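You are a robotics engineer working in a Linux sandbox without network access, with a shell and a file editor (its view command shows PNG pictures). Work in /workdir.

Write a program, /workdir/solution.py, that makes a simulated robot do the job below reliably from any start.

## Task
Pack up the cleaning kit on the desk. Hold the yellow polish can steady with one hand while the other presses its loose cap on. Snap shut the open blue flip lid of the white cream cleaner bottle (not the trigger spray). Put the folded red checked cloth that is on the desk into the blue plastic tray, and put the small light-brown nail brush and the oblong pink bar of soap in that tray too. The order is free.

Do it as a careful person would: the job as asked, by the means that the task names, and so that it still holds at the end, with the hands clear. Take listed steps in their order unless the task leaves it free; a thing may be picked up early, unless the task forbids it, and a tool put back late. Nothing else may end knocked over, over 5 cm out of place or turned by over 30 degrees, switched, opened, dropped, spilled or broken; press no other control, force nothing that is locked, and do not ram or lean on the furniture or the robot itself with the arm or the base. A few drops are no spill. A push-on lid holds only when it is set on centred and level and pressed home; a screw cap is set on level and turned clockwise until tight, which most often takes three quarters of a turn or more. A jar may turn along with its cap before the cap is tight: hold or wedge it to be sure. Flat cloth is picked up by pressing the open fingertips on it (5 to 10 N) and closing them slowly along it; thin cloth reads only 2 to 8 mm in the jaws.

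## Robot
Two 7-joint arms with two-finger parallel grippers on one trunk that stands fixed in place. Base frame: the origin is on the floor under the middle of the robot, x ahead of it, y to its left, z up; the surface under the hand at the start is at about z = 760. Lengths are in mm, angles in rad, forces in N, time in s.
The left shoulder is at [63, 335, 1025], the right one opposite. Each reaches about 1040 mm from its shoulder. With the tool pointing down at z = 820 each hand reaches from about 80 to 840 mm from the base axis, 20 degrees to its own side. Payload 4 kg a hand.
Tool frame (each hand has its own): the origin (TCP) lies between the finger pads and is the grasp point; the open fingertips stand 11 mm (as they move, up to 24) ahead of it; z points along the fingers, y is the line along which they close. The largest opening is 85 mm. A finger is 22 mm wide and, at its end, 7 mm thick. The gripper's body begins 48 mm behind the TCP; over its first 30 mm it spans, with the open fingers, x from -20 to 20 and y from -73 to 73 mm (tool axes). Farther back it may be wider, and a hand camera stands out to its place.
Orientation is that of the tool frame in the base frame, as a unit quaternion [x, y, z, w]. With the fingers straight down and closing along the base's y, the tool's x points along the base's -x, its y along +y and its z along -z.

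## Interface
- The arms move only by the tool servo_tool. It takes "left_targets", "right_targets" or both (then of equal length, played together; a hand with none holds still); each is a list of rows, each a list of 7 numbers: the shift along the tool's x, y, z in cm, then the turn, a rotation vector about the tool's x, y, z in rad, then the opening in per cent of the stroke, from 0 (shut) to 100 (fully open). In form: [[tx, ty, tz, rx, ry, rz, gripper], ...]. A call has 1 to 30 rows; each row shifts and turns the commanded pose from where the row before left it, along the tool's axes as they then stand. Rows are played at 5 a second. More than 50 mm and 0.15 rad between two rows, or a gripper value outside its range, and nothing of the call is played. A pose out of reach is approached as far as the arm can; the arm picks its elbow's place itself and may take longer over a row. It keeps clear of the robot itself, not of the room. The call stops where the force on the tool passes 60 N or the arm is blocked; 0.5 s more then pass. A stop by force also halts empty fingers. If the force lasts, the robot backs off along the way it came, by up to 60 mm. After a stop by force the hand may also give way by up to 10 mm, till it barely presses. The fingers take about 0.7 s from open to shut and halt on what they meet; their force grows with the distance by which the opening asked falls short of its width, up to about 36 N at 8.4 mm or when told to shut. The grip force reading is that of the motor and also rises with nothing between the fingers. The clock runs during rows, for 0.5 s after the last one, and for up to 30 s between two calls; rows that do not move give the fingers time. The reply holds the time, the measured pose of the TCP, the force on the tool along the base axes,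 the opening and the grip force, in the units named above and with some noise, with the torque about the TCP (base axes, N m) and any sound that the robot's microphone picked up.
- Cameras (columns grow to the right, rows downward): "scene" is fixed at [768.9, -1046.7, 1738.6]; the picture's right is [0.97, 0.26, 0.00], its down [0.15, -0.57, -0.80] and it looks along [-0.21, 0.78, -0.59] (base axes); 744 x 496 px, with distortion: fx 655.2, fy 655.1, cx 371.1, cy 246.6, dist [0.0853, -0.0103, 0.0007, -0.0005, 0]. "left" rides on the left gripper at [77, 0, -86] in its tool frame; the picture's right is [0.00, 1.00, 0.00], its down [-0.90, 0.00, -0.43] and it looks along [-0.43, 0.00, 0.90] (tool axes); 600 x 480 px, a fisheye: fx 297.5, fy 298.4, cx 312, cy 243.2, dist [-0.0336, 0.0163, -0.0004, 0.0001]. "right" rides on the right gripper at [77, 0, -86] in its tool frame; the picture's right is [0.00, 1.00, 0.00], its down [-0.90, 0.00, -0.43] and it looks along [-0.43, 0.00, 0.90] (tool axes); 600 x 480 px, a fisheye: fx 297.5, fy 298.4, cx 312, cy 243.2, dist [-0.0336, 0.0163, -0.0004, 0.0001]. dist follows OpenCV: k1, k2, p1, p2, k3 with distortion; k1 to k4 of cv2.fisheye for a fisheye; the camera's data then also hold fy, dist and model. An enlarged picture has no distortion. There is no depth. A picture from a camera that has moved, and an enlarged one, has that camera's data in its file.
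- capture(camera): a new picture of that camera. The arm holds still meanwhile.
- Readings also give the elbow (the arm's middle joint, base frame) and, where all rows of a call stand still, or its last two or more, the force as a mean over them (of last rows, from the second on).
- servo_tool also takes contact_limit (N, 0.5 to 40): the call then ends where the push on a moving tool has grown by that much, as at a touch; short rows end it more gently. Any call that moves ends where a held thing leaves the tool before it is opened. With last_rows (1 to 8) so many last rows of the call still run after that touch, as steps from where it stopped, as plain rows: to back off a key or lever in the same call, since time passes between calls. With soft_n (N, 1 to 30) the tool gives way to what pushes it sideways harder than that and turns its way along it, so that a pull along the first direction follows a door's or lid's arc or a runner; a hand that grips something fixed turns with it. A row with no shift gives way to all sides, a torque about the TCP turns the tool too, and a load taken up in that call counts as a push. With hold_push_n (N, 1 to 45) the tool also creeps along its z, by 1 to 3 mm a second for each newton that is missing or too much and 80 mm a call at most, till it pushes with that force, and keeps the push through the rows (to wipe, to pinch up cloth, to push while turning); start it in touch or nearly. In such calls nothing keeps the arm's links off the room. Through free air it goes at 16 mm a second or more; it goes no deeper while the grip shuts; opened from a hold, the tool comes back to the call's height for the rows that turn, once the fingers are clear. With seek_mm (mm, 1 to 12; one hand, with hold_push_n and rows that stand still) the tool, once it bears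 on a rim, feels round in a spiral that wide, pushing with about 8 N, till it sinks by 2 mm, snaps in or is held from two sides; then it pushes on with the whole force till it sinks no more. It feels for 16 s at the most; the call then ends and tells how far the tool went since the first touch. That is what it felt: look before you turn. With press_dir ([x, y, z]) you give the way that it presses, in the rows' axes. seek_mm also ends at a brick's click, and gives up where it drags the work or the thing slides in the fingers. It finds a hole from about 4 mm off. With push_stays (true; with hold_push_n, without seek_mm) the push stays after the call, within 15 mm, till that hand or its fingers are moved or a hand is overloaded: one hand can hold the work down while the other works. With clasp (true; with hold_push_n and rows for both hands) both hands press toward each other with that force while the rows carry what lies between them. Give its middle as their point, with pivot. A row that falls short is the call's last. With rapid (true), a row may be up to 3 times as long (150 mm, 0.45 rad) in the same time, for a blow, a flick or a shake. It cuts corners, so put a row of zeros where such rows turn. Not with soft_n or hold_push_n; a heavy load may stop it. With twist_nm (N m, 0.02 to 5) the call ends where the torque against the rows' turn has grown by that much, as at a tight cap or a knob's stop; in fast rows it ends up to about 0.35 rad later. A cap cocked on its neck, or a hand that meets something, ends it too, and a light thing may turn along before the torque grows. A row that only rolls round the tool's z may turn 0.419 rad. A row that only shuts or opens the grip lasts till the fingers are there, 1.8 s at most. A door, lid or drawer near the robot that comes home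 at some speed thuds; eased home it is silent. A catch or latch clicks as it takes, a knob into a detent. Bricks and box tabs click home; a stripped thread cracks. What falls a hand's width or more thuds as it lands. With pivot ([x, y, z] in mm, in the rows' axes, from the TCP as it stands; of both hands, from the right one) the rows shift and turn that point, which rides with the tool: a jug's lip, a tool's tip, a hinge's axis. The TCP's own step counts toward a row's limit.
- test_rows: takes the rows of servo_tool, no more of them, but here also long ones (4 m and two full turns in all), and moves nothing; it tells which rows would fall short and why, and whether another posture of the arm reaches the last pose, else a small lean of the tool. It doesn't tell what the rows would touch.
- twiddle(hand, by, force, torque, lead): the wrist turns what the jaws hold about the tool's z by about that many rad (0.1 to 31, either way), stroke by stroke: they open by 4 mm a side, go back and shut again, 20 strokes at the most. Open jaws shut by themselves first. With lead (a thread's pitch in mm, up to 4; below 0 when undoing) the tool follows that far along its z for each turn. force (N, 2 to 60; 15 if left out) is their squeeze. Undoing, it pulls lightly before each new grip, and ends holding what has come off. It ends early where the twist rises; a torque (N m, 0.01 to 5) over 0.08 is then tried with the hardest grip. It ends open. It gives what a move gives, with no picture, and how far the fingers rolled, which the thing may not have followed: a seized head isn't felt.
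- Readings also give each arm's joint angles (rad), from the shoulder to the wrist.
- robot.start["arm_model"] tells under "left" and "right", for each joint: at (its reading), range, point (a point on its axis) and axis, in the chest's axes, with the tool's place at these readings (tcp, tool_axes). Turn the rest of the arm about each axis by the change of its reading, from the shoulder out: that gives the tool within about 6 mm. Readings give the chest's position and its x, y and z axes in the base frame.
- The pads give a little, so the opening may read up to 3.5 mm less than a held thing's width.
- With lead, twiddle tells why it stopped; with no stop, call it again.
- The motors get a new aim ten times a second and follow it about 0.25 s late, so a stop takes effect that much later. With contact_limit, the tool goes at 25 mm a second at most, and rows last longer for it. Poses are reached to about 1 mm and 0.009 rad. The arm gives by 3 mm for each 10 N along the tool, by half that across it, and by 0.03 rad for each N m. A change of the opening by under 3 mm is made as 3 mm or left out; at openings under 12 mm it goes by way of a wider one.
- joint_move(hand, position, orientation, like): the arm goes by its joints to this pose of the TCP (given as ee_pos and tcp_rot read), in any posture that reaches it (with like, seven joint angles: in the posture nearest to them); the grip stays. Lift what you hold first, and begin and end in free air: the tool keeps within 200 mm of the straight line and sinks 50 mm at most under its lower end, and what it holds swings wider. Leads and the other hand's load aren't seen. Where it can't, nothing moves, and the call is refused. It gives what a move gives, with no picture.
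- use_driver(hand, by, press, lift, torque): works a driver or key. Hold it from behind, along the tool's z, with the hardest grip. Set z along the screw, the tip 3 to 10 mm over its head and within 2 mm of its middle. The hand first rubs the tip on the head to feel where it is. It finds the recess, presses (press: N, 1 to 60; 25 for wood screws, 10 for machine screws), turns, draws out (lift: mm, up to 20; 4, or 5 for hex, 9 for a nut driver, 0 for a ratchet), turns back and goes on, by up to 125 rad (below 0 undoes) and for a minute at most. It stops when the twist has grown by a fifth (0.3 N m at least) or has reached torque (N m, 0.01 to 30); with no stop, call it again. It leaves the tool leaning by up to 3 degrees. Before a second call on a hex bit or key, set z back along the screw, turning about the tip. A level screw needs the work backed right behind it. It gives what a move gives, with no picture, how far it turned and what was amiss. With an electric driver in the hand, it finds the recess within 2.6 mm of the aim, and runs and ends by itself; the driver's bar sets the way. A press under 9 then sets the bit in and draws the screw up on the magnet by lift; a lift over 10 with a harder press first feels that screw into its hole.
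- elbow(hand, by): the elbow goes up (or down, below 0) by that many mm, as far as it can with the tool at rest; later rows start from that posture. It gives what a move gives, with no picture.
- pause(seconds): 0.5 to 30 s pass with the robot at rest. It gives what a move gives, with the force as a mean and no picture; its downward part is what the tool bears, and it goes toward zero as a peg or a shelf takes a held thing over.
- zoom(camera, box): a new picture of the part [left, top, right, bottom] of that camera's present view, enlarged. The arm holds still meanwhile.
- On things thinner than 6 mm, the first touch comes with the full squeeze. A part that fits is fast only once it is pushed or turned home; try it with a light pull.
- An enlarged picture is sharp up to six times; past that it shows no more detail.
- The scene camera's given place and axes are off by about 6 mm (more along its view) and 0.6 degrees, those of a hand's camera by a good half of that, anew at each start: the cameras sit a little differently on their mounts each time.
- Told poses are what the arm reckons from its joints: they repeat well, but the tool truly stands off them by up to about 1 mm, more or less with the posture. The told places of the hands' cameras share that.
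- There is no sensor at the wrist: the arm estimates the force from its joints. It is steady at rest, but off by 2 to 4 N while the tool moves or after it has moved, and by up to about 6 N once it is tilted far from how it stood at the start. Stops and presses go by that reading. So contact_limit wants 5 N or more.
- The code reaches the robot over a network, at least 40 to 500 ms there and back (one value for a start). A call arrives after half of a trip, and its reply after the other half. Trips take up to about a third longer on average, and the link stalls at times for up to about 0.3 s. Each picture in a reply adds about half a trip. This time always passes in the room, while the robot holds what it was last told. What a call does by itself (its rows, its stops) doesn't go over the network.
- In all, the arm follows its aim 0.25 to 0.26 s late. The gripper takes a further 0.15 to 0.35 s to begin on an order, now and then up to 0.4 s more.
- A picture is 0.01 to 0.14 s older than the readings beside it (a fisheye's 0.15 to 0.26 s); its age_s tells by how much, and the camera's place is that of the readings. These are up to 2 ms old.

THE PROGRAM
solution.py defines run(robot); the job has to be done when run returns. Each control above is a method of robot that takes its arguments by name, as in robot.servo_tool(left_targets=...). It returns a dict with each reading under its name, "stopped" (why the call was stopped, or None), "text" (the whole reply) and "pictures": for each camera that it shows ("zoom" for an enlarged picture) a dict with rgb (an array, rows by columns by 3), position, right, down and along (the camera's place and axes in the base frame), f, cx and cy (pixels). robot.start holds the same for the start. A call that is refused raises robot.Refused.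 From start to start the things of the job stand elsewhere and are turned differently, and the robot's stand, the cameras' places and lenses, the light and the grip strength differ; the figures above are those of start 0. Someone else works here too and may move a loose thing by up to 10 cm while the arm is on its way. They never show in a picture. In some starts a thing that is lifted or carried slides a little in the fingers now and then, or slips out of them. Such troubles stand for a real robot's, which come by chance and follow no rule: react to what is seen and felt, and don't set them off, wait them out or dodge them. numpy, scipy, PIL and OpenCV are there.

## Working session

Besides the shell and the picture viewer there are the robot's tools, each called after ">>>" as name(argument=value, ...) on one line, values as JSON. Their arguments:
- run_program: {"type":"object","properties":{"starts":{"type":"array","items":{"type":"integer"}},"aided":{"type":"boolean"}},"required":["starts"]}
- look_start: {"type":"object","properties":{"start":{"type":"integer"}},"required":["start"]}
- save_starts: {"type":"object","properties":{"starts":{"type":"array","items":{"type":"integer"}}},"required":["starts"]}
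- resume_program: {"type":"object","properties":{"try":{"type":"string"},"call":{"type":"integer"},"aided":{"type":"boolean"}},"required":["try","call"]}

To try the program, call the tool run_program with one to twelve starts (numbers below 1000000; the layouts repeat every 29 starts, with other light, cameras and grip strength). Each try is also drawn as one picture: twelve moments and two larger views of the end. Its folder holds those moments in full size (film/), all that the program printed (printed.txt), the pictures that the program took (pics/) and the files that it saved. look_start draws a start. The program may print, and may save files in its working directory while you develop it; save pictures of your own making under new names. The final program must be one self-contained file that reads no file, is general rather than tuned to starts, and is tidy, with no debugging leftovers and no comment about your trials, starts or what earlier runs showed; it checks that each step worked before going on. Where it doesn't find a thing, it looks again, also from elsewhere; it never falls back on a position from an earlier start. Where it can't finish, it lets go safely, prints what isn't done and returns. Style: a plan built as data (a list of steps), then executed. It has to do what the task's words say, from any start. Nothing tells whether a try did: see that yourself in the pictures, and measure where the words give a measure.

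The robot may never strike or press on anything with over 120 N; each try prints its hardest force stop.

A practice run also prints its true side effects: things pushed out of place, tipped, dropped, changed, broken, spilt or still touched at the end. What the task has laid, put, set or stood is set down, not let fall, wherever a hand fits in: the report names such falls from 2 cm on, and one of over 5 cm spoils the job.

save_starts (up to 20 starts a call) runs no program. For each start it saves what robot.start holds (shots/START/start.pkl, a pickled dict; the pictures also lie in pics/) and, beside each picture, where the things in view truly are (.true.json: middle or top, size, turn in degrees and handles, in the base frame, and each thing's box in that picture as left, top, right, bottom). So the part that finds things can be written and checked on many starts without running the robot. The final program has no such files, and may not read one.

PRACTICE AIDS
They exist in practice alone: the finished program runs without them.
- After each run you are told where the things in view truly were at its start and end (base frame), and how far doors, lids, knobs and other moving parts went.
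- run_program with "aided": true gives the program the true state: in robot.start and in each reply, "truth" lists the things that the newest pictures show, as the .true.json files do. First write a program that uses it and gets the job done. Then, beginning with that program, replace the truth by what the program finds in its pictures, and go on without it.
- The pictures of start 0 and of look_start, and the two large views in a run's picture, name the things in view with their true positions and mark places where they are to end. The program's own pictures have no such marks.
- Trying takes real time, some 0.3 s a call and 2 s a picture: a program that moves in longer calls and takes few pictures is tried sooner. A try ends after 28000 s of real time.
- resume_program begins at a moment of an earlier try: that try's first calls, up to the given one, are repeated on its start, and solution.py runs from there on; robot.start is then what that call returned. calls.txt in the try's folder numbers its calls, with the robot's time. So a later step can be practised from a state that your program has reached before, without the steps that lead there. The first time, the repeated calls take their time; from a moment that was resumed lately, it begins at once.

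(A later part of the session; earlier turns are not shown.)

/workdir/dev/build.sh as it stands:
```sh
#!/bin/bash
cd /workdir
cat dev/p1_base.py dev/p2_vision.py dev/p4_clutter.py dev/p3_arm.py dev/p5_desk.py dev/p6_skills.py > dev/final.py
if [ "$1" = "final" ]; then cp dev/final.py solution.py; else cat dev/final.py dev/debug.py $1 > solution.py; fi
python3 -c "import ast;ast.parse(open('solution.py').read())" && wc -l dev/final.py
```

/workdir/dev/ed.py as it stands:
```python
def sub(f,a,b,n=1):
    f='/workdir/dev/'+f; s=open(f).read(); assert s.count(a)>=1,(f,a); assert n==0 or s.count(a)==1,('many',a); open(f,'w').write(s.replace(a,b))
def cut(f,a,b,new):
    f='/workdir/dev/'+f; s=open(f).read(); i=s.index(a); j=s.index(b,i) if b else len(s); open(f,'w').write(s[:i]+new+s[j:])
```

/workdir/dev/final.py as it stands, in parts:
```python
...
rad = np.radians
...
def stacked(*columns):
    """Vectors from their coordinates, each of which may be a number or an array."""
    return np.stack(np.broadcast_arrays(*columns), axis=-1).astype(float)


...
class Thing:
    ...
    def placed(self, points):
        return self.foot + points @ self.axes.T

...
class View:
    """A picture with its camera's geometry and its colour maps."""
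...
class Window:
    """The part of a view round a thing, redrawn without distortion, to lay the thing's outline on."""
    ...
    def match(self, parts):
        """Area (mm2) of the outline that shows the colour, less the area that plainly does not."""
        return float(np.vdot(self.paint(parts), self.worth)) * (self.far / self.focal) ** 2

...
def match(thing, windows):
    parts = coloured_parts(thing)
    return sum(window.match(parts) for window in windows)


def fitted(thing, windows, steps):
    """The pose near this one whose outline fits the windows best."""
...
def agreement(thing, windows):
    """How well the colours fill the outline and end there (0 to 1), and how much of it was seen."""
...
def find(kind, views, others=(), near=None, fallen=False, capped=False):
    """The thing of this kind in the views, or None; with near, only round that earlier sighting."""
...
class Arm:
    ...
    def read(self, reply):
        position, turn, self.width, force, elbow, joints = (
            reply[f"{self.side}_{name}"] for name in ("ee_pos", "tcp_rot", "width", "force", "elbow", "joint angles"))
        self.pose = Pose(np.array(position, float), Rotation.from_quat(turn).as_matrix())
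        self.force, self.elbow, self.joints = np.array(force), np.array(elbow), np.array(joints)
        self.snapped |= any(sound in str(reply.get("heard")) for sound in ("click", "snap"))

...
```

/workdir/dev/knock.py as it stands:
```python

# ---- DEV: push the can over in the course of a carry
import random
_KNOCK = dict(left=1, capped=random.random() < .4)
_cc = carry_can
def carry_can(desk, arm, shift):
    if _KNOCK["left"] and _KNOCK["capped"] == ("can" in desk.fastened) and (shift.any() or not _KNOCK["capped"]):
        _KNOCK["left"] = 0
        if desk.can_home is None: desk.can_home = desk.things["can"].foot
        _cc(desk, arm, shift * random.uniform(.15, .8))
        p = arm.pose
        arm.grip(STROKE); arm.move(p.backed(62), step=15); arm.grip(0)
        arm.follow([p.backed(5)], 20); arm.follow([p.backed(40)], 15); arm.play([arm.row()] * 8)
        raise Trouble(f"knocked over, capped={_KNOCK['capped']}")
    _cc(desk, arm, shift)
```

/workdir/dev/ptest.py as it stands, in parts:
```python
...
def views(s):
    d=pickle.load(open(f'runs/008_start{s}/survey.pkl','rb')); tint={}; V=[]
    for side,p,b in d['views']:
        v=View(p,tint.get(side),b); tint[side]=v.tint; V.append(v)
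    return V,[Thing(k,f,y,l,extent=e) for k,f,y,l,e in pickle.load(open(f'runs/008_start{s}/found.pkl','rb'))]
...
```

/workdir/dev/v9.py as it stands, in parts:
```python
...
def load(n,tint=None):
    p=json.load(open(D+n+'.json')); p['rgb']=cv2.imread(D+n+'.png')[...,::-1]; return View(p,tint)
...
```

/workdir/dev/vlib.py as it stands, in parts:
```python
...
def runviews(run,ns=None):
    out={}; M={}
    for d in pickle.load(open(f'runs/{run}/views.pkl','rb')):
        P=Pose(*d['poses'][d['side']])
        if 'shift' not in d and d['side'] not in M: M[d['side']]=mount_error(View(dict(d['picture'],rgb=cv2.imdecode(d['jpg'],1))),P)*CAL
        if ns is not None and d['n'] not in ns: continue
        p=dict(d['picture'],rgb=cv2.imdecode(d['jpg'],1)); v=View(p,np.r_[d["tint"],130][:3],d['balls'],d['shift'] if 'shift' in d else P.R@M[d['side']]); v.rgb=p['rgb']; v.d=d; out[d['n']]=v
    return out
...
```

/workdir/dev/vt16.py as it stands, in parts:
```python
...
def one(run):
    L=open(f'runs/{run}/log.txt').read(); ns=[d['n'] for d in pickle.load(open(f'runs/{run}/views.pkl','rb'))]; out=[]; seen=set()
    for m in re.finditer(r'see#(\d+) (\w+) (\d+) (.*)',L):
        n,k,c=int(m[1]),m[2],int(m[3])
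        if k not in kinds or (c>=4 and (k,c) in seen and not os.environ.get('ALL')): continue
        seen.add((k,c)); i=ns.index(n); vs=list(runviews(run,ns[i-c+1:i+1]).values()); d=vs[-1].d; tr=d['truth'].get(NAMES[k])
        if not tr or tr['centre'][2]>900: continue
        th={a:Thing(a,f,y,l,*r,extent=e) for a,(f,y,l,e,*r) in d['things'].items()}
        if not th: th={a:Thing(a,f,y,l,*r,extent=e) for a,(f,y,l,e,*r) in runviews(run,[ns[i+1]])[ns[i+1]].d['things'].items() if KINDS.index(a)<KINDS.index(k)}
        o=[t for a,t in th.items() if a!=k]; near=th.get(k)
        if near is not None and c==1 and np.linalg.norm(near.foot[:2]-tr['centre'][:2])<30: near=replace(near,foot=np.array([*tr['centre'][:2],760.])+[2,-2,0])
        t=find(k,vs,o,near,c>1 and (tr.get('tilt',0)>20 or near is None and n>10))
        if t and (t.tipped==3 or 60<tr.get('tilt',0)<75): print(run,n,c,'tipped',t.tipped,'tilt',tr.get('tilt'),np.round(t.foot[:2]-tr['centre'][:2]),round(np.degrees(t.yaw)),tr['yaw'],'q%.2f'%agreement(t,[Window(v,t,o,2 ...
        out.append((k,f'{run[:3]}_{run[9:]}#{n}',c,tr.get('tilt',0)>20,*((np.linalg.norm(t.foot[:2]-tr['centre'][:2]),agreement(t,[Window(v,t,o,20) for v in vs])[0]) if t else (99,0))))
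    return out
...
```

```bash
cd /workdir && sed -n 95,300p dev/p2_vision.py; cat dev/v9.py
```

```text
        tray = hulls(self.colour(light_blue) > 0.5) * self.open
        self.blued = tray * (1 - self.clipped)                  # where the tray's walls colour the light

    def project(self, points):
        q = (points - self.origin) @ self.axes.T
        k = self.dist
        if self.fisheye:
            r = np.hypot(q[..., :1], q[..., 1:2]) + 1e-9
            t = np.arctan2(r, q[..., 2:])
            flat = q[..., :2] / r * t * np.polyval([k[3], k[2], k[1], k[0], 1], t * t)
        else:
            flat = q[..., :2] / np.maximum(q[..., 2:], 1e-3)
            r2 = np.minimum((flat ** 2).sum(axis=-1, keepdims=True), 3)
            flat = flat * np.polyval([k[4], k[1], k[0], 1], r2)
        return flat * self.focal + self.centre

    def rays(self, pixels):
        flat = (pixels - self.centre) / self.focal
        k = self.dist
        r = t = np.linalg.norm(flat, axis=-1, keepdims=True) + 1e-9
        for _ in range(6):
            t = r / np.polyval([k[3], k[2], k[1], k[0], 1] if self.fisheye else [k[4], k[1], k[0], 1], t * t)
        t = t if self.fisheye else np.arctan(t)
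        return np.concatenate([flat / r * np.sin(t), np.cos(t)], axis=-1) @ self.axes

    def sample(self, image, points):
        """The image where a two-dimensional array of points shows; 0 beyond its edges."""
        return cv2.remap(image.astype(np.float32), self.project(points).astype(np.float32), None, cv2.INTER_LINEAR)

    def desk_tint(self):
        """The bare desk's u, v and brightness: its colour is the commonest where the desk is."""
        colours = self.sample(np.dstack([self.u, self.v, self.light]), level(DESK, (400, 900), (-600, 400), 10))
        colours = colours[colours[..., 2] > 0.35 * np.median(colours[..., 2])]
        apart = cdist(colours[::10, :2], colours[:, :2])
        return colours[apart[np.argmax((apart < 0.025).sum(axis=1))] < 0.05].mean(axis=0)

    def free_of(self, balls):
        """1 where the picture is not covered by the balls (x, y, z, radius) that stand for the robot."""
        height, width = self.light.shape
        if balls is None:
            return np.ones((height, width), np.float32)
        rays = self.rays(np.dstack(np.meshgrid(np.arange(1.5, width, 4), np.arange(1.5, height, 4))))
        offset = balls[:, :3] - self.origin
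        far = np.linalg.norm(offset, axis=1)
        ahead = (far > balls[:, 3] + 25) & (offset @ self.axes[2] > 0)
        edge = np.sqrt(1 - ((balls[ahead, 3] + 1.5) / far[ahead]) ** 2)
        covered = (rays @ unit(offset[ahead]).T > edge).any(axis=-1)
        return cv2.resize(1 - covered.astype(np.float32), (width, height))

    def colour(self, test):
        if test not in self.maps:
            self.maps[test] = (test(self) * self.lit).astype(np.float32)
        return self.maps[test]

    def telling(self, test):
        """How far each pixel can tell whether this colour is there."""
        return np.maximum(self.open * (1 - 0.85 * self.glare), self.colour(test))


def level(z, xs, ys, step):
    """A level grid of points; its rows run along x."""
    return stacked(np.arange(*xs, step)[:, None], np.arange(*ys, step), z)


def mount_error(view, tool):
    """How far a hand's camera sits off its told place, in the tool's axes: the shift that best lays
    the edges of the dark pads of the open fingers on the picture."""
    along = np.linspace(-22, 7, 8)
    edges = [((11, 44.3, z), (0, 1, 0)) for z in along] + [((-11, 42.7, z), (-1, 0, 0)) for z in along]
    edges += [((11, 50, z), (0, -1, 0)) for z in along[:4]]
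    edges += [((x, 42.7, 11), (0, 0, 1)) for x in np.linspace(-8, 8, 6)]
    points, outward = np.swapaxes(np.vstack([edges, np.multiply(edges, [1, -1, 1])]), 0, 1)
    light, best = np.log(view.light + 10), np.zeros(3)
    for step, count in ((1.2, 13), (0.25, 5)):
        shifts = best + step * np.column_stack(grid(*[np.arange(-count, count + 1)] * 3))
        inside, outside = (view.sample(light, tool.carry(points + mm * outward) - (shifts @ tool.R.T)[:, None])
                           for mm in (-0.9, 0.9))
        best = shifts[np.argmax(np.tanh(outside - inside).mean(axis=1))]
    return best


def past_walls(others, feet, eye, spots):
    """Which lines of sight come down on the same side of the tray's walls as low things at these feet lie."""
    tray = next((other for other in others if other.kind == "tray"), None)
    if tray is None:
        return True
    length, width, height = tray.size
    rim = eye + (spots - eye) * (DESK + height - eye[2]) / np.minimum((spots - eye)[..., 2:], -0.01)
    through = plan_distance(tray.local(rim), (length / 2, width / 2), tray.corner) < 0
    return through == (plan_distance(tray.local(feet), TRAY_FLOOR, 12) < 8)


class Window:
    """The part of a view round a thing, redrawn without distortion, to lay the thing's outline on."""
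    PIXELS = 200

    def __init__(self, view, thing, others, slack):
        points = np.vstack([part for part, _ in coloured_parts(thing)])
        middle = points.mean(axis=0)
        self.kind, self.origin, self.far = thing.kind, view.origin, np.linalg.norm(middle - view.origin)
        along = unit(unit(points - view.origin).mean(axis=0))
        across = unit(np.cross(view.axes[1], along))
        self.axes = np.array([across, np.cross(along, across), along])
        q = (points - view.origin) @ self.axes.T
        half = min(np.abs(q[:, :2] / np.maximum(q[:, 2:], 1)).max() + slack / self.far, 1.5)
        self.focal = self.PIXELS / 2 / half
        ticks = (np.arange(self.PIXELS) - self.PIXELS / 2) / self.focal
        spots = view.origin + np.dstack([*np.meshgrid(ticks, ticks), np.ones((self.PIXELS,) * 2)]) @ self.axes
        free = 1 - self.cover([other.shaped(SHAPES[other.kind]) for other in others if other.kind in TALL])
        if thing.kind in LOW:
            free *= past_walls(others, thing.foot, view.origin, spots)
        seen = view.sample(view.open, spots) * free
        self.shows = view.sample(view.colour(COLOURS[thing.kind]), spots) * free
        pale = view.sample(view.colour(white), spots) * seen
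        lacks = seen * (1 - self.shows) * (1 - 0.85 * view.sample(view.glare, spots))
        self.hits = np.dstack([self.shows, 0.5 * self.shows + 0.1 * pale, 0.5 * pale, self.shows])
        self.misses = np.dstack([lacks, 0.3 * lacks * (1 - pale), 0.5 * (seen - pale + self.shows), 0 * lacks])
        self.worth = self.hits - self.misses

    def paint(self, parts):
        image = np.zeros((self.PIXELS, self.PIXELS, 4), np.float32)
        if self.kind == "can":  # either end may face the camera
            parts = sorted(parts, key=lambda part: -np.linalg.norm(part[0].mean(axis=0) - self.origin))
        for points, paint in parts:
            q = (points - self.origin) @ self.axes.T
            if q[:, 2].min() > 5:
                pixels = np.clip(q[:, :2] / q[:, 2:] * self.focal + self.PIXELS / 2, -2000, 2000)
                cv2.fillConvexPoly(image, cv2.convexHull(np.round(pixels * 16).astype(np.int32)), paint, shift=4)
        return image

    def cover(self, solids):
        return self.paint([(points, PLAIN) for points in solids])[..., 0]

    def match(self, parts):
        """Area (mm2) of the outline that shows the colour, less the area that plainly does not."""
        return float(np.vdot(self.paint(parts), self.worth)) * (self.far / self.focal) ** 2

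    def tally(self, parts):
        """For each paint, the area (mm2) that is as it should be, the area that is not, and the whole."""
        image, whole = self.paint(parts), self.cover([points for points, _ in parts])
        rim = cv2.distanceTransform((whole == 0).astype(np.uint8), cv2.DIST_L2, 3) < 12 * self.focal / self.far
        hits, misses = ((image * maps).sum(axis=(0, 1)) for maps in (self.hits, self.misses))
        areas = image.sum(axis=(0, 1))
        misses[0] += np.vdot(rim - whole, self.shows) * areas[0] / max(whole.sum(), 1)
        return np.array([hits, misses, areas]) * (self.far / self.focal) ** 2


# --------------------------------------------------------------------------- finding things

FREEDOMS = {"tray": "xyw", "soap": "xyw", "brush": "xyw", "can": "xy", "cap": "xy", "bottle": "xywl"}
# How a thing may lie after a fall: which of the TIPS, and over how many degrees its yaw ranges.
STANCES = {"soap": [(1, 180)], "brush": [(1, 360), (2, 180), (3, 360)], "cap": [(1, 180)], "can": [(1, 360)]}
LEVERS = {"tray": 130, "soap": 35, "brush": 35, "can": 70, "cap": 28, "bottle": 25}
# Circles on which a thing shows these colours however it is turned: radius, height, and 1 if they face outward.
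PROBES = {"tray": [(light_blue, 110, 50, 0)], "soap": [(pink, 15, 18, 0)], "brush": [(wood, 10, 26, 0)],
          "cap": [(deep_yellow, 15, 30, 0)], "bottle": [(dark_blue, 10, 200, 0), (white, 24, 165, 0)],
          "can": [(yellow, 28, 152, 1), (white, 12, 178, 0)],
          "fallen can": [(yellow_or_white, 20, 35, 0), (yellow, 55, 35, 0)]}
AGREEMENT = {"tray": 0.55, "soap": 0.7, "brush": 0.5, "can": 0.4, "cap": 0.6, "bottle": 0.55}


def nudged(thing, freedom, mm):
    """The thing shifted (x, y), turned (w) or with its lid swung (l)."""
    if freedom in "xy":
        return replace(thing, foot=thing.foot + mm * np.eye(3)["xy".index(freedom)])
    angle = mm / LEVERS[thing.kind]
    if freedom == "w":
        return replace(thing, yaw=thing.yaw + angle)
    return replace(thing, lid=float(np.clip(thing.lid + angle, 0, rad(150))))


def match(thing, windows):
    parts = coloured_parts(thing)
    return sum(window.match(parts) for window in windows)


def fitted(thing, windows, steps):
    """The pose near this one whose outline fits the windows best."""
    freedoms = "xyw" if thing.tipped else FREEDOMS[thing.kind]
    moves = [((f, sign),) for f in freedoms for sign in (1, -1)]
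    moves += [((f, s), (g, t)) for f, g in itertools.combinations(freedoms, 2) for s in (1, -1) for t in (1, -1)]
    best = match(thing, windows)
    for step in steps:
        for _ in range(25):
            for move in moves:
                candidate = thing
                for freedom, sign in move:
                    candidate = nudged(candidate, freedom, sign * step)
                score = match(candidate, windows)
                if score > best:
                    thing, best = candidate, score
                    moves.insert(0, moves.pop(moves.index(move)))
                    break
            else:
                break
    return thing


def agreement(thing, windows):
    """How well the colours fill the outline and end there (0 to 1), and how much of it was seen."""
    hits, misses, areas = sum(window.tally(coloured_parts(thing)) for window in windows)
    one_view = areas / len(windows) + 1
    shares = hits / (hits + misses + 0.05 * one_view)
    second = {"bottle": 2, "can": 1 if thing.tipped or thing.capped else 2}.get(thing.kind, 0)
    quality = (shares[0] * shares[second]) ** 0.5
    return quality, (hits[0] + misses[0]) / one_view[0]
import json,sys,time
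exec(''.join(open(f'/workdir/dev/{p}.py').read() for p in('p1_base','p2_vision')))
D='/workdir/runs/048_start809/pics/'
def load(n,tint=None):
    p=json.load(open(D+n+'.json')); p['rgb']=cv2.imread(D+n+'.png')[...,::-1]; return View(p,tint)
T={s:load(n).tint for s,n in(('right','005_right'),('left','006_left'))}
V=lambda *ns:[load(n,T[n.split('_')[1]]) for n in ns]
near=Thing('can',np.array([868.,-96,760]))
for ns in (('195_right','199_left','201_left','204_right'),('206_right','208_left','211_right','213_left'),('217_right','221_left','223_left','225_right'),('211_right','213_left')):
    vs=V(*ns)
    print(likely_places('fallen can',vs,[],(250,1080),(-620,600))[:,:2].tolist())
    for nr in (None,near):
        t0=time.time(); t=find('can',vs,[],nr,True)
        print('  ',ns[0],nr is not None,t and (t.foot.round(),t.tipped,round(np.degrees(wrapped(t.yaw-math.pi/2))),np.round(agreement(t,[Window(v,t,[],20) for v in vs]),2)),round(time.time()-t0,1))
vs=V('195_right','199_left','201_left','204_right'); v2=V('211_right','213_left')
t=Thing('can',np.array([1033.,-133,760]),rad(70),tipped=1)
rows=[]
for views in (vs,v2):
    W=[Window(v,t,[],20) for v in views]
    for f in (t,fitted(t,W,(4,2,.7)),fitted(replace(t,yaw=t.yaw+math.pi),W,(10,4,2,.7))):
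        h,m,a=sum(w.tally(coloured_parts(f)) for w in W); print(f.foot.round(),round(np.degrees(f.yaw)),round(match(f,W)),np.round(agreement(f,W),2),(h/(h+m+1)).round(2))
ims=[]
for v in vs[1:]+v2:
    w=Window(v,t,[],20); ticks=(np.arange(200)-100)/w.focal
    spots=v.origin+np.dstack([*np.meshgrid(ticks,ticks),np.ones((200,200))])@w.axes
    L=v.sample(v.light,spots); rgb=np.dstack([L*np.exp(v.sample(v.v,spots)+v.tint[1]),L,L*np.exp(v.sample(v.u,spots)+v.tint[0])]).clip(0,255)
    a=np.dstack([v.sample(v.colour(white),spots),w.shows,w.shows])*255
    p=w.paint(coloured_parts(t))[...,[2,1,0]]*255
    ims.append(np.vstack([rgb,a,.5*p+.5*rgb]))
cv2.imwrite('/workdir/view/a.png',cv2.resize(np.hstack(ims).astype(np.uint8),None,fx=1.3,fy=1.3))
```

```bash
cd /workdir && sed -n 300,393p dev/p2_vision.py; sed -n 1,94p dev/p2_vision.py
```

```text
    return quality, (hits[0] + misses[0]) / one_view[0]


def likely_places(kind, views, others, xs, ys):
    """Where on the desk the views show the kind's colours, the likeliest first."""
    spots = level(DESK, xs, ys, 8)
    score = 1
    for test, radius, height, outward in PROBES[kind]:
        shows, seen = 0, 1.5
        for view in views:
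            maps = np.dstack([view.colour(test), view.telling(test)])
            toward = unit(view.origin - spots - height * UP)
            unhidden = past_walls(others, spots, view.origin, spots + height * UP) if kind in LOW else 1
            for probe in ring(2 * radius, 2 * radius, radius, height)[::5]:
                weight = np.clip(2 * toward[..., :2] @ probe[:2] / radius - 0.3, 0, 1) if outward else unhidden
                layers = view.sample(maps, spots + probe)
                shows, seen = shows + weight * layers[..., 0], seen + weight * layers[..., 1]
        score = score * ndimage.gaussian_filter(shows / seen, 0.8) ** (1 / len(PROBES[kind]))
    peaks = (score == ndimage.maximum_filter(score, 7)) & (score > max(0.08, 0.4 * score.max()))
    return spots[peaks][np.argsort(-score[peaks])[:5]]


def first_guesses(kind, foot, fallen, capped):
    """Groups of poses at this place; the best of each group is worth fitting."""
    if kind == "bottle":
        return [[Thing(kind, foot, rad(quarter + yaw), rad(lid)) for yaw in (-30, 0, 30) for lid in lids]
                for quarter in (0, 90, 180, 270) for lids in ((0, 20), (55, 80, 110, 140))]
    stances = [(0, 1 if kind in ("can", "cap") else 180)] + (STANCES.get(kind, []) if fallen else [])
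    return [[Thing(kind, foot, rad(yaw), tipped=tipped, capped=capped) for yaw in range(first, min(first + 90, yaws), 15)]
            for tipped, yaws in stances for first in range(0, yaws, 90)]


def find(kind, views, others=(), near=None, fallen=False, capped=False):
    """The thing of this kind in the views, or None; with near, only round that earlier sighting."""
    looks, span = ([kind, "fallen can"], 260) if fallen and kind == "can" else ([kind], 150)
    xs, ys = ((250, 1080), (-620, 600)) if near is None else [(c - span, c + span) for c in near.foot[:2]]
    if kind == "cloth":
        return find_cloth(views, xs, ys)
    starts = [(first_guesses(kind, foot, fallen, capped), 0)
              for look in looks for foot in likely_places(look, views, others, xs, ys)]
    if near is not None:
        starts.insert(0, ([[near]] + (first_guesses(kind, near.foot, fallen, capped) if fallen else []), 0.15))
    best, highest = None, -np.inf
    for groups, credit in starts:
        windows = [Window(view, groups[0][0], others, 45) for view in views]
        guesses = [max(group, key=lambda t: match(t, windows)) for group in groups]
        thing = max((fitted(guess, windows, (10, 4)) for guess in guesses), key=lambda t: match(t, windows))
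        windows = [Window(view, thing, others, 20) for view in views]
        thing = fitted(thing, windows, (2, 0.7))
        quality, seen = agreement(thing, windows)
        score = match(thing, windows) if kind == "bottle" else quality + credit
        inside = xs[0] < thing.foot[0] < xs[1] and ys[0] < thing.foot[1] < ys[1]
        if inside and quality + credit > AGREEMENT[kind] and seen > 0.2 and score > highest:
            best, highest = thing, score
    return best


def yellow_edge(view, guess, begins):
    """The middle of the level circle near guess at which the can's band ends, or the cap begins, seen
    from the side.  The bearings of the two flanks give the axis, the front gives the height."""
    radius = 27.0
    under, way = view.origin * [1, 1, 0] + guess[2] * UP, (guess - view.origin) * [1, 1, 0]
    far = np.linalg.norm(way)
    turns, rises = np.arange(-0.7, 0.7, 0.002), np.linspace(*((1, 11) if begins else (-15, -3)), 16)
    fan = under + spin(2, turns) @ unit(way) * math.sqrt(far ** 2 - radius ** 2)
    across = view.sample(view.yellowness, fan + rises[:, None, None] * UP).mean(axis=0)
    slope = ndimage.gaussian_filter1d(across, 2, order=1)
    middles, ranges = (turns[:, None] + turns) / 2, radius / np.sin(np.maximum(turns - turns[:, None], 1e-3) / 2)
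    strength = np.sqrt(np.maximum(slope[:, None], 0) * np.maximum(-slope, 0))
    surprise = 1 + (middles * far / 10) ** 2 + ((ranges - far) / 15) ** 2
    best = np.unravel_index(np.argmax(strength / surprise), ranges.shape)
    if strength[best] < 0.13 or abs(ranges[best] - far) > 25:
        raise Trouble("the yellow outline is not clear")
    ahead, rises = spin(2, middles[best]) @ unit(way), np.arange(-14, 14, 0.25)
    axis = under + ranges[best] * ahead
    front = axis - radius * spin(2, rad(np.arange(-50, 51, 5))) @ ahead + rises[:, None, None] * UP
    slope = ndimage.gaussian_filter1d(view.sample(view.yellowness, front).mean(axis=1), 3, order=1)
    return axis + rises[np.argmax(slope if begins else -slope)] * UP


def find_cloth(views, xs, ys):
    """The largest patch of red and white checks."""
    step = 4
    spots = level(DESK + 12, xs, ys, step)
    shows = sum(view.sample(view.colour(red), spots) for view in views)
    seen = sum(view.sample(view.telling(red), spots) for view in views)
    mask = (ndimage.gaussian_filter(shows / (seen + 0.1), 1.2) > 0.4).astype(np.uint8)
    mask = cv2.morphologyEx(mask, cv2.MORPH_CLOSE, np.ones((3, 3)))
    mask = cv2.morphologyEx(mask, cv2.MORPH_OPEN, np.ones((4, 4)))
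    patch = max(outlines(mask), key=cv2.contourArea, default=None)
    if patch is None or cv2.contourArea(patch) * step ** 2 < 95 ** 2:
        return None
    middle, sides, angle = cv2.minAreaRect(spots[patch[:, 0, 1], patch[:, 0, 0], :2].astype(np.float32))
    return Thing("cloth", np.array([*middle, DESK]), rad(angle), extent=(*sides, SIZES["cloth"][2]))


# --------------------------------------------------------------------------- pictures

def between(x, low, high, soft):
    """1 well inside the range and 0 well outside it."""
    return np.clip(np.minimum(x - low, high - x) / soft + 0.5, 0, 1)


def outlines(mask):
    return cv2.findContours(mask.astype(np.uint8), cv2.RETR_EXTERNAL, cv2.CHAIN_APPROX_NONE)[0]


def hulls(mask):
    """A map that is 1 within the convex hull of each patch of a mask."""
    filled = np.zeros(mask.shape, np.float32)
    for outline in outlines(mask):
        cv2.fillConvexPoly(filled, cv2.convexHull(outline), 1)
    return filled


# A view's u and v are log(R/G) and log(B/G), less those of the desk in the same camera.
def pink(c):
    return (between(c.u - 0.08 * c.shade, 0.09 - 0.18 * c.clipped, 0.42, 0.05)
            * between(c.v - 0.35 * c.u + 0.11 * c.shade, 0.105, 0.3 + 0.05 * c.clipped, 0.03))


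def red(c):
    return between(c.u, 0.02 - 0.07 * c.clipped, 1.6, 0.04) * between(c.v - 0.14 * c.u, 0.055, 0.175, 0.03)


def wood(c):
    return (between(c.u + 0.2 * c.v, 0.04 - 0.18 * c.clipped - 0.03 * c.blued, 0.22, 0.03)
            * between(c.v, -0.62, -0.11 + 0.04 * c.clipped + 0.15 * c.blued, 0.06))


def yellow(c):
    return between(c.u + 0.1 * c.v, -0.18, 0.05, 0.04) * between(c.v, -9, -0.27, 0.2)


def deep_yellow(c):
    return between(c.u + 0.1 * c.v, -0.3, 0.07 + 0.3 * c.shade, 0.04) * between(c.v, -9, -0.55, 0.25)


def light_blue(c):
    return between(c.u, -1.0, -0.24, 0.08) * between(c.v + 0.55 * c.u, 0.0, 0.265, 0.04)


def dark_blue(c):
    return (between(c.u, -2.5, -0.13, 0.05)
            * between(c.v + 0.4 * c.u + 0.6 * np.maximum(c.u + 0.33, 0), 0.335, 1.5, 0.05))


def white(c):
    return between(c.u, -0.17, -0.035, 0.03) * between(c.v, 0.04, 0.25, 0.04)


def yellow_or_white(c):
    return np.maximum(yellow(c), white(c))


def desk_brown(c):
    return between(c.u, -0.045, 0.06, 0.02) * between(c.v, -0.12, 0.06, 0.02)


COLOURS = {"tray": light_blue, "cloth": red, "soap": pink, "brush": wood, "can": yellow,
           "cap": deep_yellow, "bottle": dark_blue}
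TALL = ("can", "cap", "bottle")         # things that may hide others
LOW = ("soap", "brush", "cap")          # things that the tray's walls may hide


class View:
    """A picture with its camera's geometry and its colour maps."""

    def __init__(self, picture, tint=None, balls=None, shift=0.0):
        self.origin = np.array(picture["position"], float) + shift
        self.axes = Rotation.from_matrix([picture["right"], picture["down"], picture["along"]]).as_matrix()
        self.focal = np.array([picture["f"], picture.get("fy", picture["f"])])
        self.centre = np.array([picture["cx"], picture["cy"]]) - 0.5
        self.fisheye = picture.get("model") == "fisheye"
        self.dist = np.array(picture.get("dist", np.zeros(5)), float)
        rgb = cv2.GaussianBlur(np.asarray(picture["rgb"], np.float32), (0, 0), 0.8) + 4
        self.light = rgb.mean(axis=2)
        self.u, self.v = np.log(rgb[..., 0] / rgb[..., 1]), np.log(rgb[..., 2] / rgb[..., 1])
        self.tint = self.desk_tint() if tint is None else tint
        self.u -= self.tint[0]
        self.v -= self.tint[1]
        self.yellowness = np.sqrt(np.maximum(rgb[..., :2].min(axis=2) - rgb[..., 2] / math.exp(self.tint[1]), 0) + 2)
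        self.shade = np.clip(2.4 - 3 * self.light / self.tint[2], 0, 1)
        self.clipped = np.clip((rgb[..., 0] - 250) / 6, 0, 1)   # where the red is more than the camera can take
        self.glare = np.clip(5 * self.light / self.tint[2] - 6.3, self.clipped, 1)
        self.lit = np.clip((rgb.max(axis=2) - 17) / 9, 0, 1)
        self.open = self.lit * self.free_of(balls)
        self.maps = {}
```

```bash
cd /workdir && cat dev/vlib.py | head -40; cat > dev/v10.py <<'EOF'
import pickle,re,sys,time
exec(''.join(open(f'/workdir/dev/{p}.py').read() for p in('p1_base','p2_vision')))
def mk(v):
    p=dict(v['picture'],rgb=cv2.imdecode(v['jpg'],1)); return View(p,v['tint'],v['balls'],v['shift'])
for run in sys.argv[1:]:
    VS=pickle.load(open(f'runs/{run}/views.pkl','rb')); done=0
    for line in open(f'runs/{run}/log.txt'):
        m=re.match(r'\s+see#(\d+) can ([348]) \[(-?\d+),(-?\d+)\] (-?\d+) tip1 q([\d.]+) err\[(-?\d+),(-?\d+)\]',line)
        if not m: continue
        n,k,x,y,yaw,q,ex,ey=map(float,m.groups()); done+=1
        if done>7: break
        vs=[v for v in VS if v['n']<=n][-int(k):]; views=[mk(v) for v in vs]
        others=[Thing(kk,f,w,l,tp,e) for kk,(f,w,l,e,tp) in vs[-1]['things'].items() if kk!='can']
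        t=Thing('can',np.array([x,y,760.]),rad(yaw),tipped=1); true=np.array([x-ex,y-ey,760])
        W=[Window(v,t,others,60) for v in views]; out=[]
        alts=[replace(t,foot=t.placed(np.array([0,d,0.])),yaw=t.yaw+math.pi) for d in (-30,0,30)]
        for c in (t,max(alts,key=lambda c:match(c,W))):
            f=fitted(c,W,(10,4,2,.7)); W2=[Window(v,f,others,20) for v in views]
            out.append(f"e{np.linalg.norm(f.foot-true):3.0f} m{match(f,W)/k:5.0f} q{agreement(f,W2)[0]:.2f}")
        t0=time.time(); g=find('can',views,others,t,True)
        print(run[:3],int(n),int(k),*out,sep=' | ',end=' '); print('| find', g and round(np.linalg.norm(g.foot-true)),round(time.time()-t0,1))
EOF
python3 dev/v10.py 056_start809 057_start809 058_start809
```

```text
import sys,time,pickle,glob; sys.path.insert(0,'.')
exec(open('dev/final.py').read())
NAMES=dict(can='furniture polish can',cap='lid',bottle='cream cleaner',cloth='checked cloth',tray='blue plastic tray',brush='nail brush',soap='bar of soap')
import os
CAL=not os.environ.get('NOCAL')
def runviews(run,ns=None):
    out={}; M={}
    for d in pickle.load(open(f'runs/{run}/views.pkl','rb')):
        P=Pose(*d['poses'][d['side']])
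        if 'shift' not in d and d['side'] not in M: M[d['side']]=mount_error(View(dict(d['picture'],rgb=cv2.imdecode(d['jpg'],1))),P)*CAL
        if ns is not None and d['n'] not in ns: continue
        p=dict(d['picture'],rgb=cv2.imdecode(d['jpg'],1)); v=View(p,np.r_[d["tint"],130][:3],d['balls'],d['shift'] if 'shift' in d else P.R@M[d['side']]); v.rgb=p['rgb']; v.d=d; out[d['n']]=v
    return out
def tthing(T,k):
    tr=T[NAMES[k]]; z=tr['foot_top_z'][0] if 'foot_top_z' in tr else 760.
    return Thing(k,np.array([*tr['centre'][:2],z]),rad(tr.get('yaw',0)+(90 if k in('tray','bottle') else 0)),rad(80))
def crop(v,thing,S=150,pad=1.3,more=()):
    u=v.project(np.vstack([q for q,_ in coloured_parts(thing)])); u=np.clip(u,0,[600,480]); m=(u.max(0)+u.min(0))/2; h=int((u.max(0)-u.min(0)).max()*pad)+4
    s=S/h; M=np.array([[s,0,S/2-s*m[0]],[0,s,S/2-s*m[1]]])
    a=cv2.warpAffine(v.rgb,M,(S,S),flags=cv2.INTER_CUBIC)
    mp=(np.dstack([v.colour(COLOURS[thing.kind]),v.colour(white)*.6,(1-v.open)*.7])*255).astype(np.uint8); b=cv2.warpAffine(mp,M,(S,S))
    for t in (thing,*more):
      for pts,_ in coloured_parts(t):
        q=(pts-v.origin)@v.axes.T; hull=cv2.convexHull((q[:,:2]/np.maximum(q[:,2:],1)).astype(np.float32),returnPoints=False)[:,0]
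        P=pts[hull]; P=np.vstack([np.linspace(x,y,8) for x,y in zip(P,np.roll(P,-1,0))])
        cv2.polylines(b,[np.round((v.project(P)*s+M[:,2])*16).astype(np.int32)],True,(255,255,255) if t is thing else (255,255,0),1,cv2.LINE_AA,4)
    return np.hstack([a,b])
def sheet(ims,cols,f='view/a.png'):
    ims=list(ims)+[0*ims[0]]*(-len(ims)%cols)
    cv2.imwrite(f,np.vstack([np.hstack(ims[i:i+cols]) for i in range(0,len(ims),cols)])[...,::-1])
056 | 39 | 4 | e  6 m 2259 q0.78 | e 30 m 1208 q0.78 | find 6 5.3
056 | 46 | 3 | e  5 m 3483 q0.79 | e 30 m 2451 q0.79 | find 6 2.8
056 | 59 | 3 | e  3 m 3472 q0.80 | e 32 m 2891 q0.81 | find 3 3.4
056 | 78 | 3 | e  1 m 3330 q0.82 | e 31 m 3029 q0.82 | find 1 2.1
057 | 39 | 4 | e  3 m 1125 q0.71 | e 32 m  108 q0.71 | find 4 4.7
057 | 46 | 3 | e  4 m 2579 q0.80 | e 31 m 2093 q0.80 | find 4 4.2
057 | 64 | 3 | e  1 m 2516 q0.83 | e 32 m 2195 q0.83 | find 1 2.6
057 | 83 | 4 | e  3 m 1181 q0.72 | e 34 m  363 q0.72 | find 4 4.0
057 | 90 | 3 | e  2 m 2564 q0.83 | e 32 m 2240 q0.83 | find 2 2.0
057 | 100 | 3 | e  2 m 2717 q0.83 | e 33 m 2594 q0.84 | find 2 2.5
057 | 110 | 3 | e  2 m 2695 q0.83 | e 33 m 2536 q0.83 | find 3 2.7
058 | 39 | 4 | e 33 m 1132 q0.78 | e  7 m 1830 q0.78 | find 6 4.1
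058 | 46 | 3 | e  1 m 3101 q0.82 | e 31 m 2058 q0.80 | find 1 3.6
058 | 61 | 4 | e 31 m  965 q0.76 | e  3 m 1460 q0.76 | find 3 4.7
058 | 68 | 3 | e  1 m 3426 q0.83 | e 31 m 2893 q0.84 | find 2 2.2
058 | 85 | 4 | e 35 m  241 q0.67 | e  4 m  593 q0.66 | find 34 4.1
058 | 92 | 3 | e 32 m 1276 q0.77 | e  2 m 1803 q0.76 | find 32 3.4
058 | 107 | 4 | e 35 m  331 q0.68 | e  4 m  568 q0.67 | find 35 4.5
```

```bash
cd /workdir && cat > /tmp/e.py <<'EOF'
exec(open('/workdir/dev/ed.py').read())
F='p2_vision.py'
sub(F,'''def agreement(thing, windows):
''','''def best_fit(guesses, windows):
    return max((fitted(guess, windows, (10, 4)) for guess in guesses), key=lambda thing: match(thing, windows))


def end_for_end(can):
    """A lying can the other way round, with its yellow parts where they were."""
    return replace(can, foot=can.placed(stacked(0, 0 if can.capped else 32, 0)), yaw=can.yaw + math.pi)


def agreement(thing, windows):
''')
sub(F,'''        guesses = [max(group, key=lambda t: match(t, windows)) for group in groups]
        thing = max((fitted(guess, windows, (10, 4)) for guess in guesses), key=lambda t: match(t, windows))
''','''        thing = best_fit([max(group, key=lambda t: match(t, windows)) for group in groups], windows)
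        if kind == "can" and thing.tipped:
            thing = best_fit([thing, end_for_end(thing)], [Window(view, thing, others, 60) for view in views])
''')
sub(F,'''    return [[Thing(kind, foot, rad(yaw), tipped=tipped, capped=capped) for yaw in range(first, min(first + 90, yaws), 15)]
            for tipped, yaws in stances for first in range(0, yaws, 90)]
''','''    return [[Thing(kind, foot, rad(yaw), tipped=tipped, capped=capped) for yaw in range(low, min(low + 90, yaws), 15)]
            for tipped, yaws in stances for low in range(0, yaws, 90)]
''')
EOF
python3 /tmp/e.py && python3 dev/v10.py 058_start809 057_start809 | cut -d'|' -f1,2,3,6 | paste - - - ; dev/build.sh dev/knock.py; awk 'length>120' dev/final.py
```

```text
058 | 39 | 4 | find 6 5.3	058 | 46 | 3 | find 1 4.3	058 | 61 | 4 | find 3 6.3
058 | 68 | 3 | find 2 3.7	058 | 85 | 4 | find 3 4.8	058 | 92 | 3 | find 1 4.2
058 | 107 | 4 | find 4 6.0	057 | 39 | 4 | find 4 6.1	057 | 46 | 3 | find 4 5.1
057 | 64 | 3 | find 1 3.3	057 | 83 | 4 | find 4 4.8	057 | 90 | 3 | find 2 2.5
057 | 100 | 3 | find 2 2.9	057 | 110 | 3 | find 3 3.5	
1955 dev/final.py
```

>>> run_program(starts=[807,804,730,753], aided=true)

```text
start 807: the program ran to its end; ended at 721 s after 270 calls; force stops 0; side effects: none; picture: runs/059_start807/film.png
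truly, at the start (base frame, mm): furniture polish can middle [908.0, 36.0, 857.0], turned -80.0 degrees; cream cleaner flip lid middle [670.0, -280.0, 987.0], turned to 80.0 degrees (shut 0.0, open 150.0); checked cloth middle [568.0, 227.0, 765.0], its own corners [[665.0, 131.0, 761.0], [653.0, 131.0, 768.0], [668.0, 173.0, 766.0], [664.0, 148.0, 764.0]], 25% lying open; blue plastic tray middle [610.0, -85.0, 790.0], turned -2.0 degrees; nail brush middle [857.0, 318.0, 777.0], turned -34.0 degrees; bar of soap middle [826.0, 219.0, 775.0], turned -1.0 degrees
truly, at the end (base frame, mm): furniture polish can middle [909.0, 36.0, 857.0], turned -11.0 degrees; cream cleaner flip lid middle [670.0, -300.0, 970.0], turned to -0.0 degrees (shut 0.0, open 150.0); checked cloth middle [613.0, -37.0, 780.0], its own corners [[688.0, -54.0, 765.0], [681.0, -48.0, 766.0], [690.0, -99.0, 768.0], [688.0, -99.0, 765.0]], 17% lying open; blue plastic tray middle [610.0, -85.0, 790.0], turned -2.0 degrees; nail brush middle [556.0, -138.0, 781.0], turned -1.0 degrees; bar of soap middle [658.0, -163.0, 779.0], turned -32.0 degrees; cream cleaner middle [670.0, -300.0, 863.0], turned 0.0 degrees
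truly, parts that move: cream cleaner flip lid turns from 0 (shut) to 150 (open) degrees: 80 at the start, -0 to 80 on the way, -0 at the end; spray bottle trigger turns from 0 (shut) to 20 (open) degrees: -0 at the start, -0 to -0 on the way, -0 at the end; middle desk drawer slides from 0 (shut) to 380 (open) mm: 0 at the start, 0 to 0 on the way, 0 at the end
#85 the left hand was stopped: r15 the held thing left the tool
#142 knocked over, capped=False
#170 the can had to be drawn out first
All done.

start 804: the program ran to its end; ended at 1197 s after 449 calls; force stops 0; side effects: polish was pushed out of place; picture: runs/059_start804/film.png
truly, at the start (base frame, mm): furniture polish can middle [938.0, 210.0, 857.0], turned -104.0 degrees; cream cleaner flip lid middle [670.0, -280.0, 987.0], turned to 80.0 degrees (shut 0.0, open 150.0); checked cloth middle [568.0, 227.0, 765.0], its own corners [[665.0, 131.0, 761.0], [653.0, 131.0, 768.0], [668.0, 173.0, 766.0], [664.0, 148.0, 764.0]], 25% lying open; blue plastic tray middle [571.0, -60.0, 790.0], turned 80.0 degrees; nail brush middle [891.0, 111.0, 777.0], turned 112.0 degrees; bar of soap middle [831.0, 337.0, 775.0], turned -42.0 degrees; cream cleaner middle [670.0, -300.0, 863.0], turned 0.0 degrees
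truly, at the end (base frame, mm): furniture polish can middle [509.0, 288.0, 857.0], turned -25.0 degrees; cream cleaner flip lid middle [670.0, -300.0, 970.0], turned to -0.0 degrees (shut 0.0, open 150.0); checked cloth middle [518.0, -51.0, 780.0], its own corners [[469.0, -106.0, 765.0], [441.0, -116.0, 768.0], [442.0, -111.0, 787.0], [431.0, -108.0, 777.0]], 18% lying open; blue plastic tray middle [571.0, -60.0, 790.0], turned 80.0 degrees; nail brush middle [600.0, -116.0, 782.0], turned 67.0 degrees; bar of soap middle [656.0, -32.0, 779.0], turned -70.0 degrees; lid middle [509.0, 288.0, 950.0], turned 95.0 degrees; cream cleaner middle [670.0, -300.0, 863.0], turned 0.0 degrees
truly, parts that move: cream cleaner flip lid turns from 0 (shut) to 150 (open) degrees: 80 at the start, 0 to 80 on the way, -0 at the end; spray bottle trigger turns from 0 (shut) to 20 (open) degrees: -0 at the start, -0 to -0 on the way, -0 at the end
#135 knocked over, capped=True
#197 the right hand was stopped: r2 the arm was blocked
#231 the right hand was stopped: r19 the arm was blocked
#266 the right hand was stopped: r2 the arm was blocked
#302 the right hand was stopped: r2 the arm was blocked
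#336 the right hand was stopped: r18 the arm was blocked
#373 the right hand was stopped: r2 the arm was blocked
#407 the right hand was stopped: r2 the arm was blocked
#441 the right hand was stopped: r18 the arm was blocked
Not done: leave the can standing in its place

start 730: the program ran to its end; ended at 538 s after 217 calls; force stops 0; side effects: none; picture: runs/059_start730/film.png
truly, at the start (base frame, mm): furniture polish can middle [924.0, 212.0, 857.0], turned 145.0 degrees; cream cleaner flip lid middle [670.0, -230.0, 987.0], turned to 80.0 degrees (shut 0.0, open 150.0); checked cloth middle [568.0, 277.0, 765.0], its own corners [[665.0, 181.0, 761.0], [653.0, 181.0, 768.0], [668.0, 223.0, 766.0], [664.0, 198.0, 764.0]], 25% lying open; blue plastic tray middle [567.0, -35.0, 790.0], turned 96.0 degrees; nail brush middle [788.0, 29.0, 777.0], turned 76.0 degrees; bar of soap middle [843.0, 371.0, 775.0], turned 13.0 degrees; cream cleaner middle [670.0, -250.0, 863.0], turned 0.0 degrees
truly, at the end (base frame, mm): furniture polish can middle [925.0, 212.0, 857.0], turned -45.0 degrees; cream cleaner flip lid middle [670.0, -250.0, 970.0], turned to -0.0 degrees (shut 0.0, open 150.0); checked cloth middle [517.0, -41.0, 780.0], its own corners [[482.0, -121.0, 765.0], [485.0, -111.0, 767.0], [459.0, -118.0, 768.0], [459.0, -119.0, 765.0]], 18% lying open; blue plastic tray middle [567.0, -35.0, 790.0], turned 96.0 degrees; nail brush middle [659.0, -71.0, 781.0], turned 65.0 degrees; bar of soap middle [643.0, 16.0, 779.0], turned -54.0 degrees; cream cleaner middle [670.0, -250.0, 863.0], turned 0.0 degrees
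truly, parts that move: cream cleaner flip lid turns from 0 (shut) to 150 (open) degrees: 80 at the start, -0 to 80 on the way, -0 at the end; spray bottle trigger turns from 0 (shut) to 20 (open) degrees: -0 at the start, -0 to -0 on the way, -0 at the end
#83 the brush is not quite where it was
#143 knocked over, capped=True
All done.

start 753: the program ran to its end; ended at 467 s after 200 calls; force stops 0; side effects: none; picture: runs/059_start753/film.png
truly, at the start (base frame, mm): furniture polish can middle [936.0, 182.0, 857.0], turned 154.0 degrees; cream cleaner flip lid middle [670.0, -280.0, 987.0], turned to 80.0 degrees (shut 0.0, open 150.0); checked cloth middle [568.0, 227.0, 765.0], its own corners [[665.0, 131.0, 761.0], [653.0, 131.0, 768.0], [668.0, 173.0, 766.0], [664.0, 148.0, 764.0]], 25% lying open; blue plastic tray middle [552.0, -13.0, 790.0], turned 86.0 degrees; nail brush middle [849.0, 28.0, 777.0], turned 36.0 degrees; bar of soap middle [907.0, 302.0, 775.0], turned -50.0 degrees; cream cleaner middle [670.0, -300.0, 863.0], turned 0.0 degrees
truly, at the end (base frame, mm): furniture polish can middle [939.0, 182.0, 857.0], turned 34.0 degrees; cream cleaner flip lid middle [670.0, -300.0, 970.0], turned to -0.0 degrees (shut 0.0, open 150.0); checked cloth middle [497.0, -6.0, 780.0], its own corners [[468.0, -79.0, 766.0], [451.0, -40.0, 766.0], [439.0, -82.0, 789.0], [420.0, -77.0, 782.0]], 15% lying open; blue plastic tray middle [552.0, -13.0, 790.0], turned 86.0 degrees; nail brush middle [622.0, -70.0, 781.0], turned -49.0 degrees; bar of soap middle [631.0, 24.0, 779.0], turned 25.0 degrees; cream cleaner middle [670.0, -300.0, 863.0], turned 0.0 degrees
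truly, parts that move: cream cleaner flip lid turns from 0 (shut) to 150 (open) degrees: 80 at the start, -0 to 80 on the way, -0 at the end; spray bottle trigger turns from 0 (shut) to 20 (open) degrees: -0 at the start, -0 to -0 on the way, -0 at the end
#116 knocked over, capped=False
All done.
```

```bash
cd /workdir && cp final_v4.py solution.py
```

```text
(no output)
```

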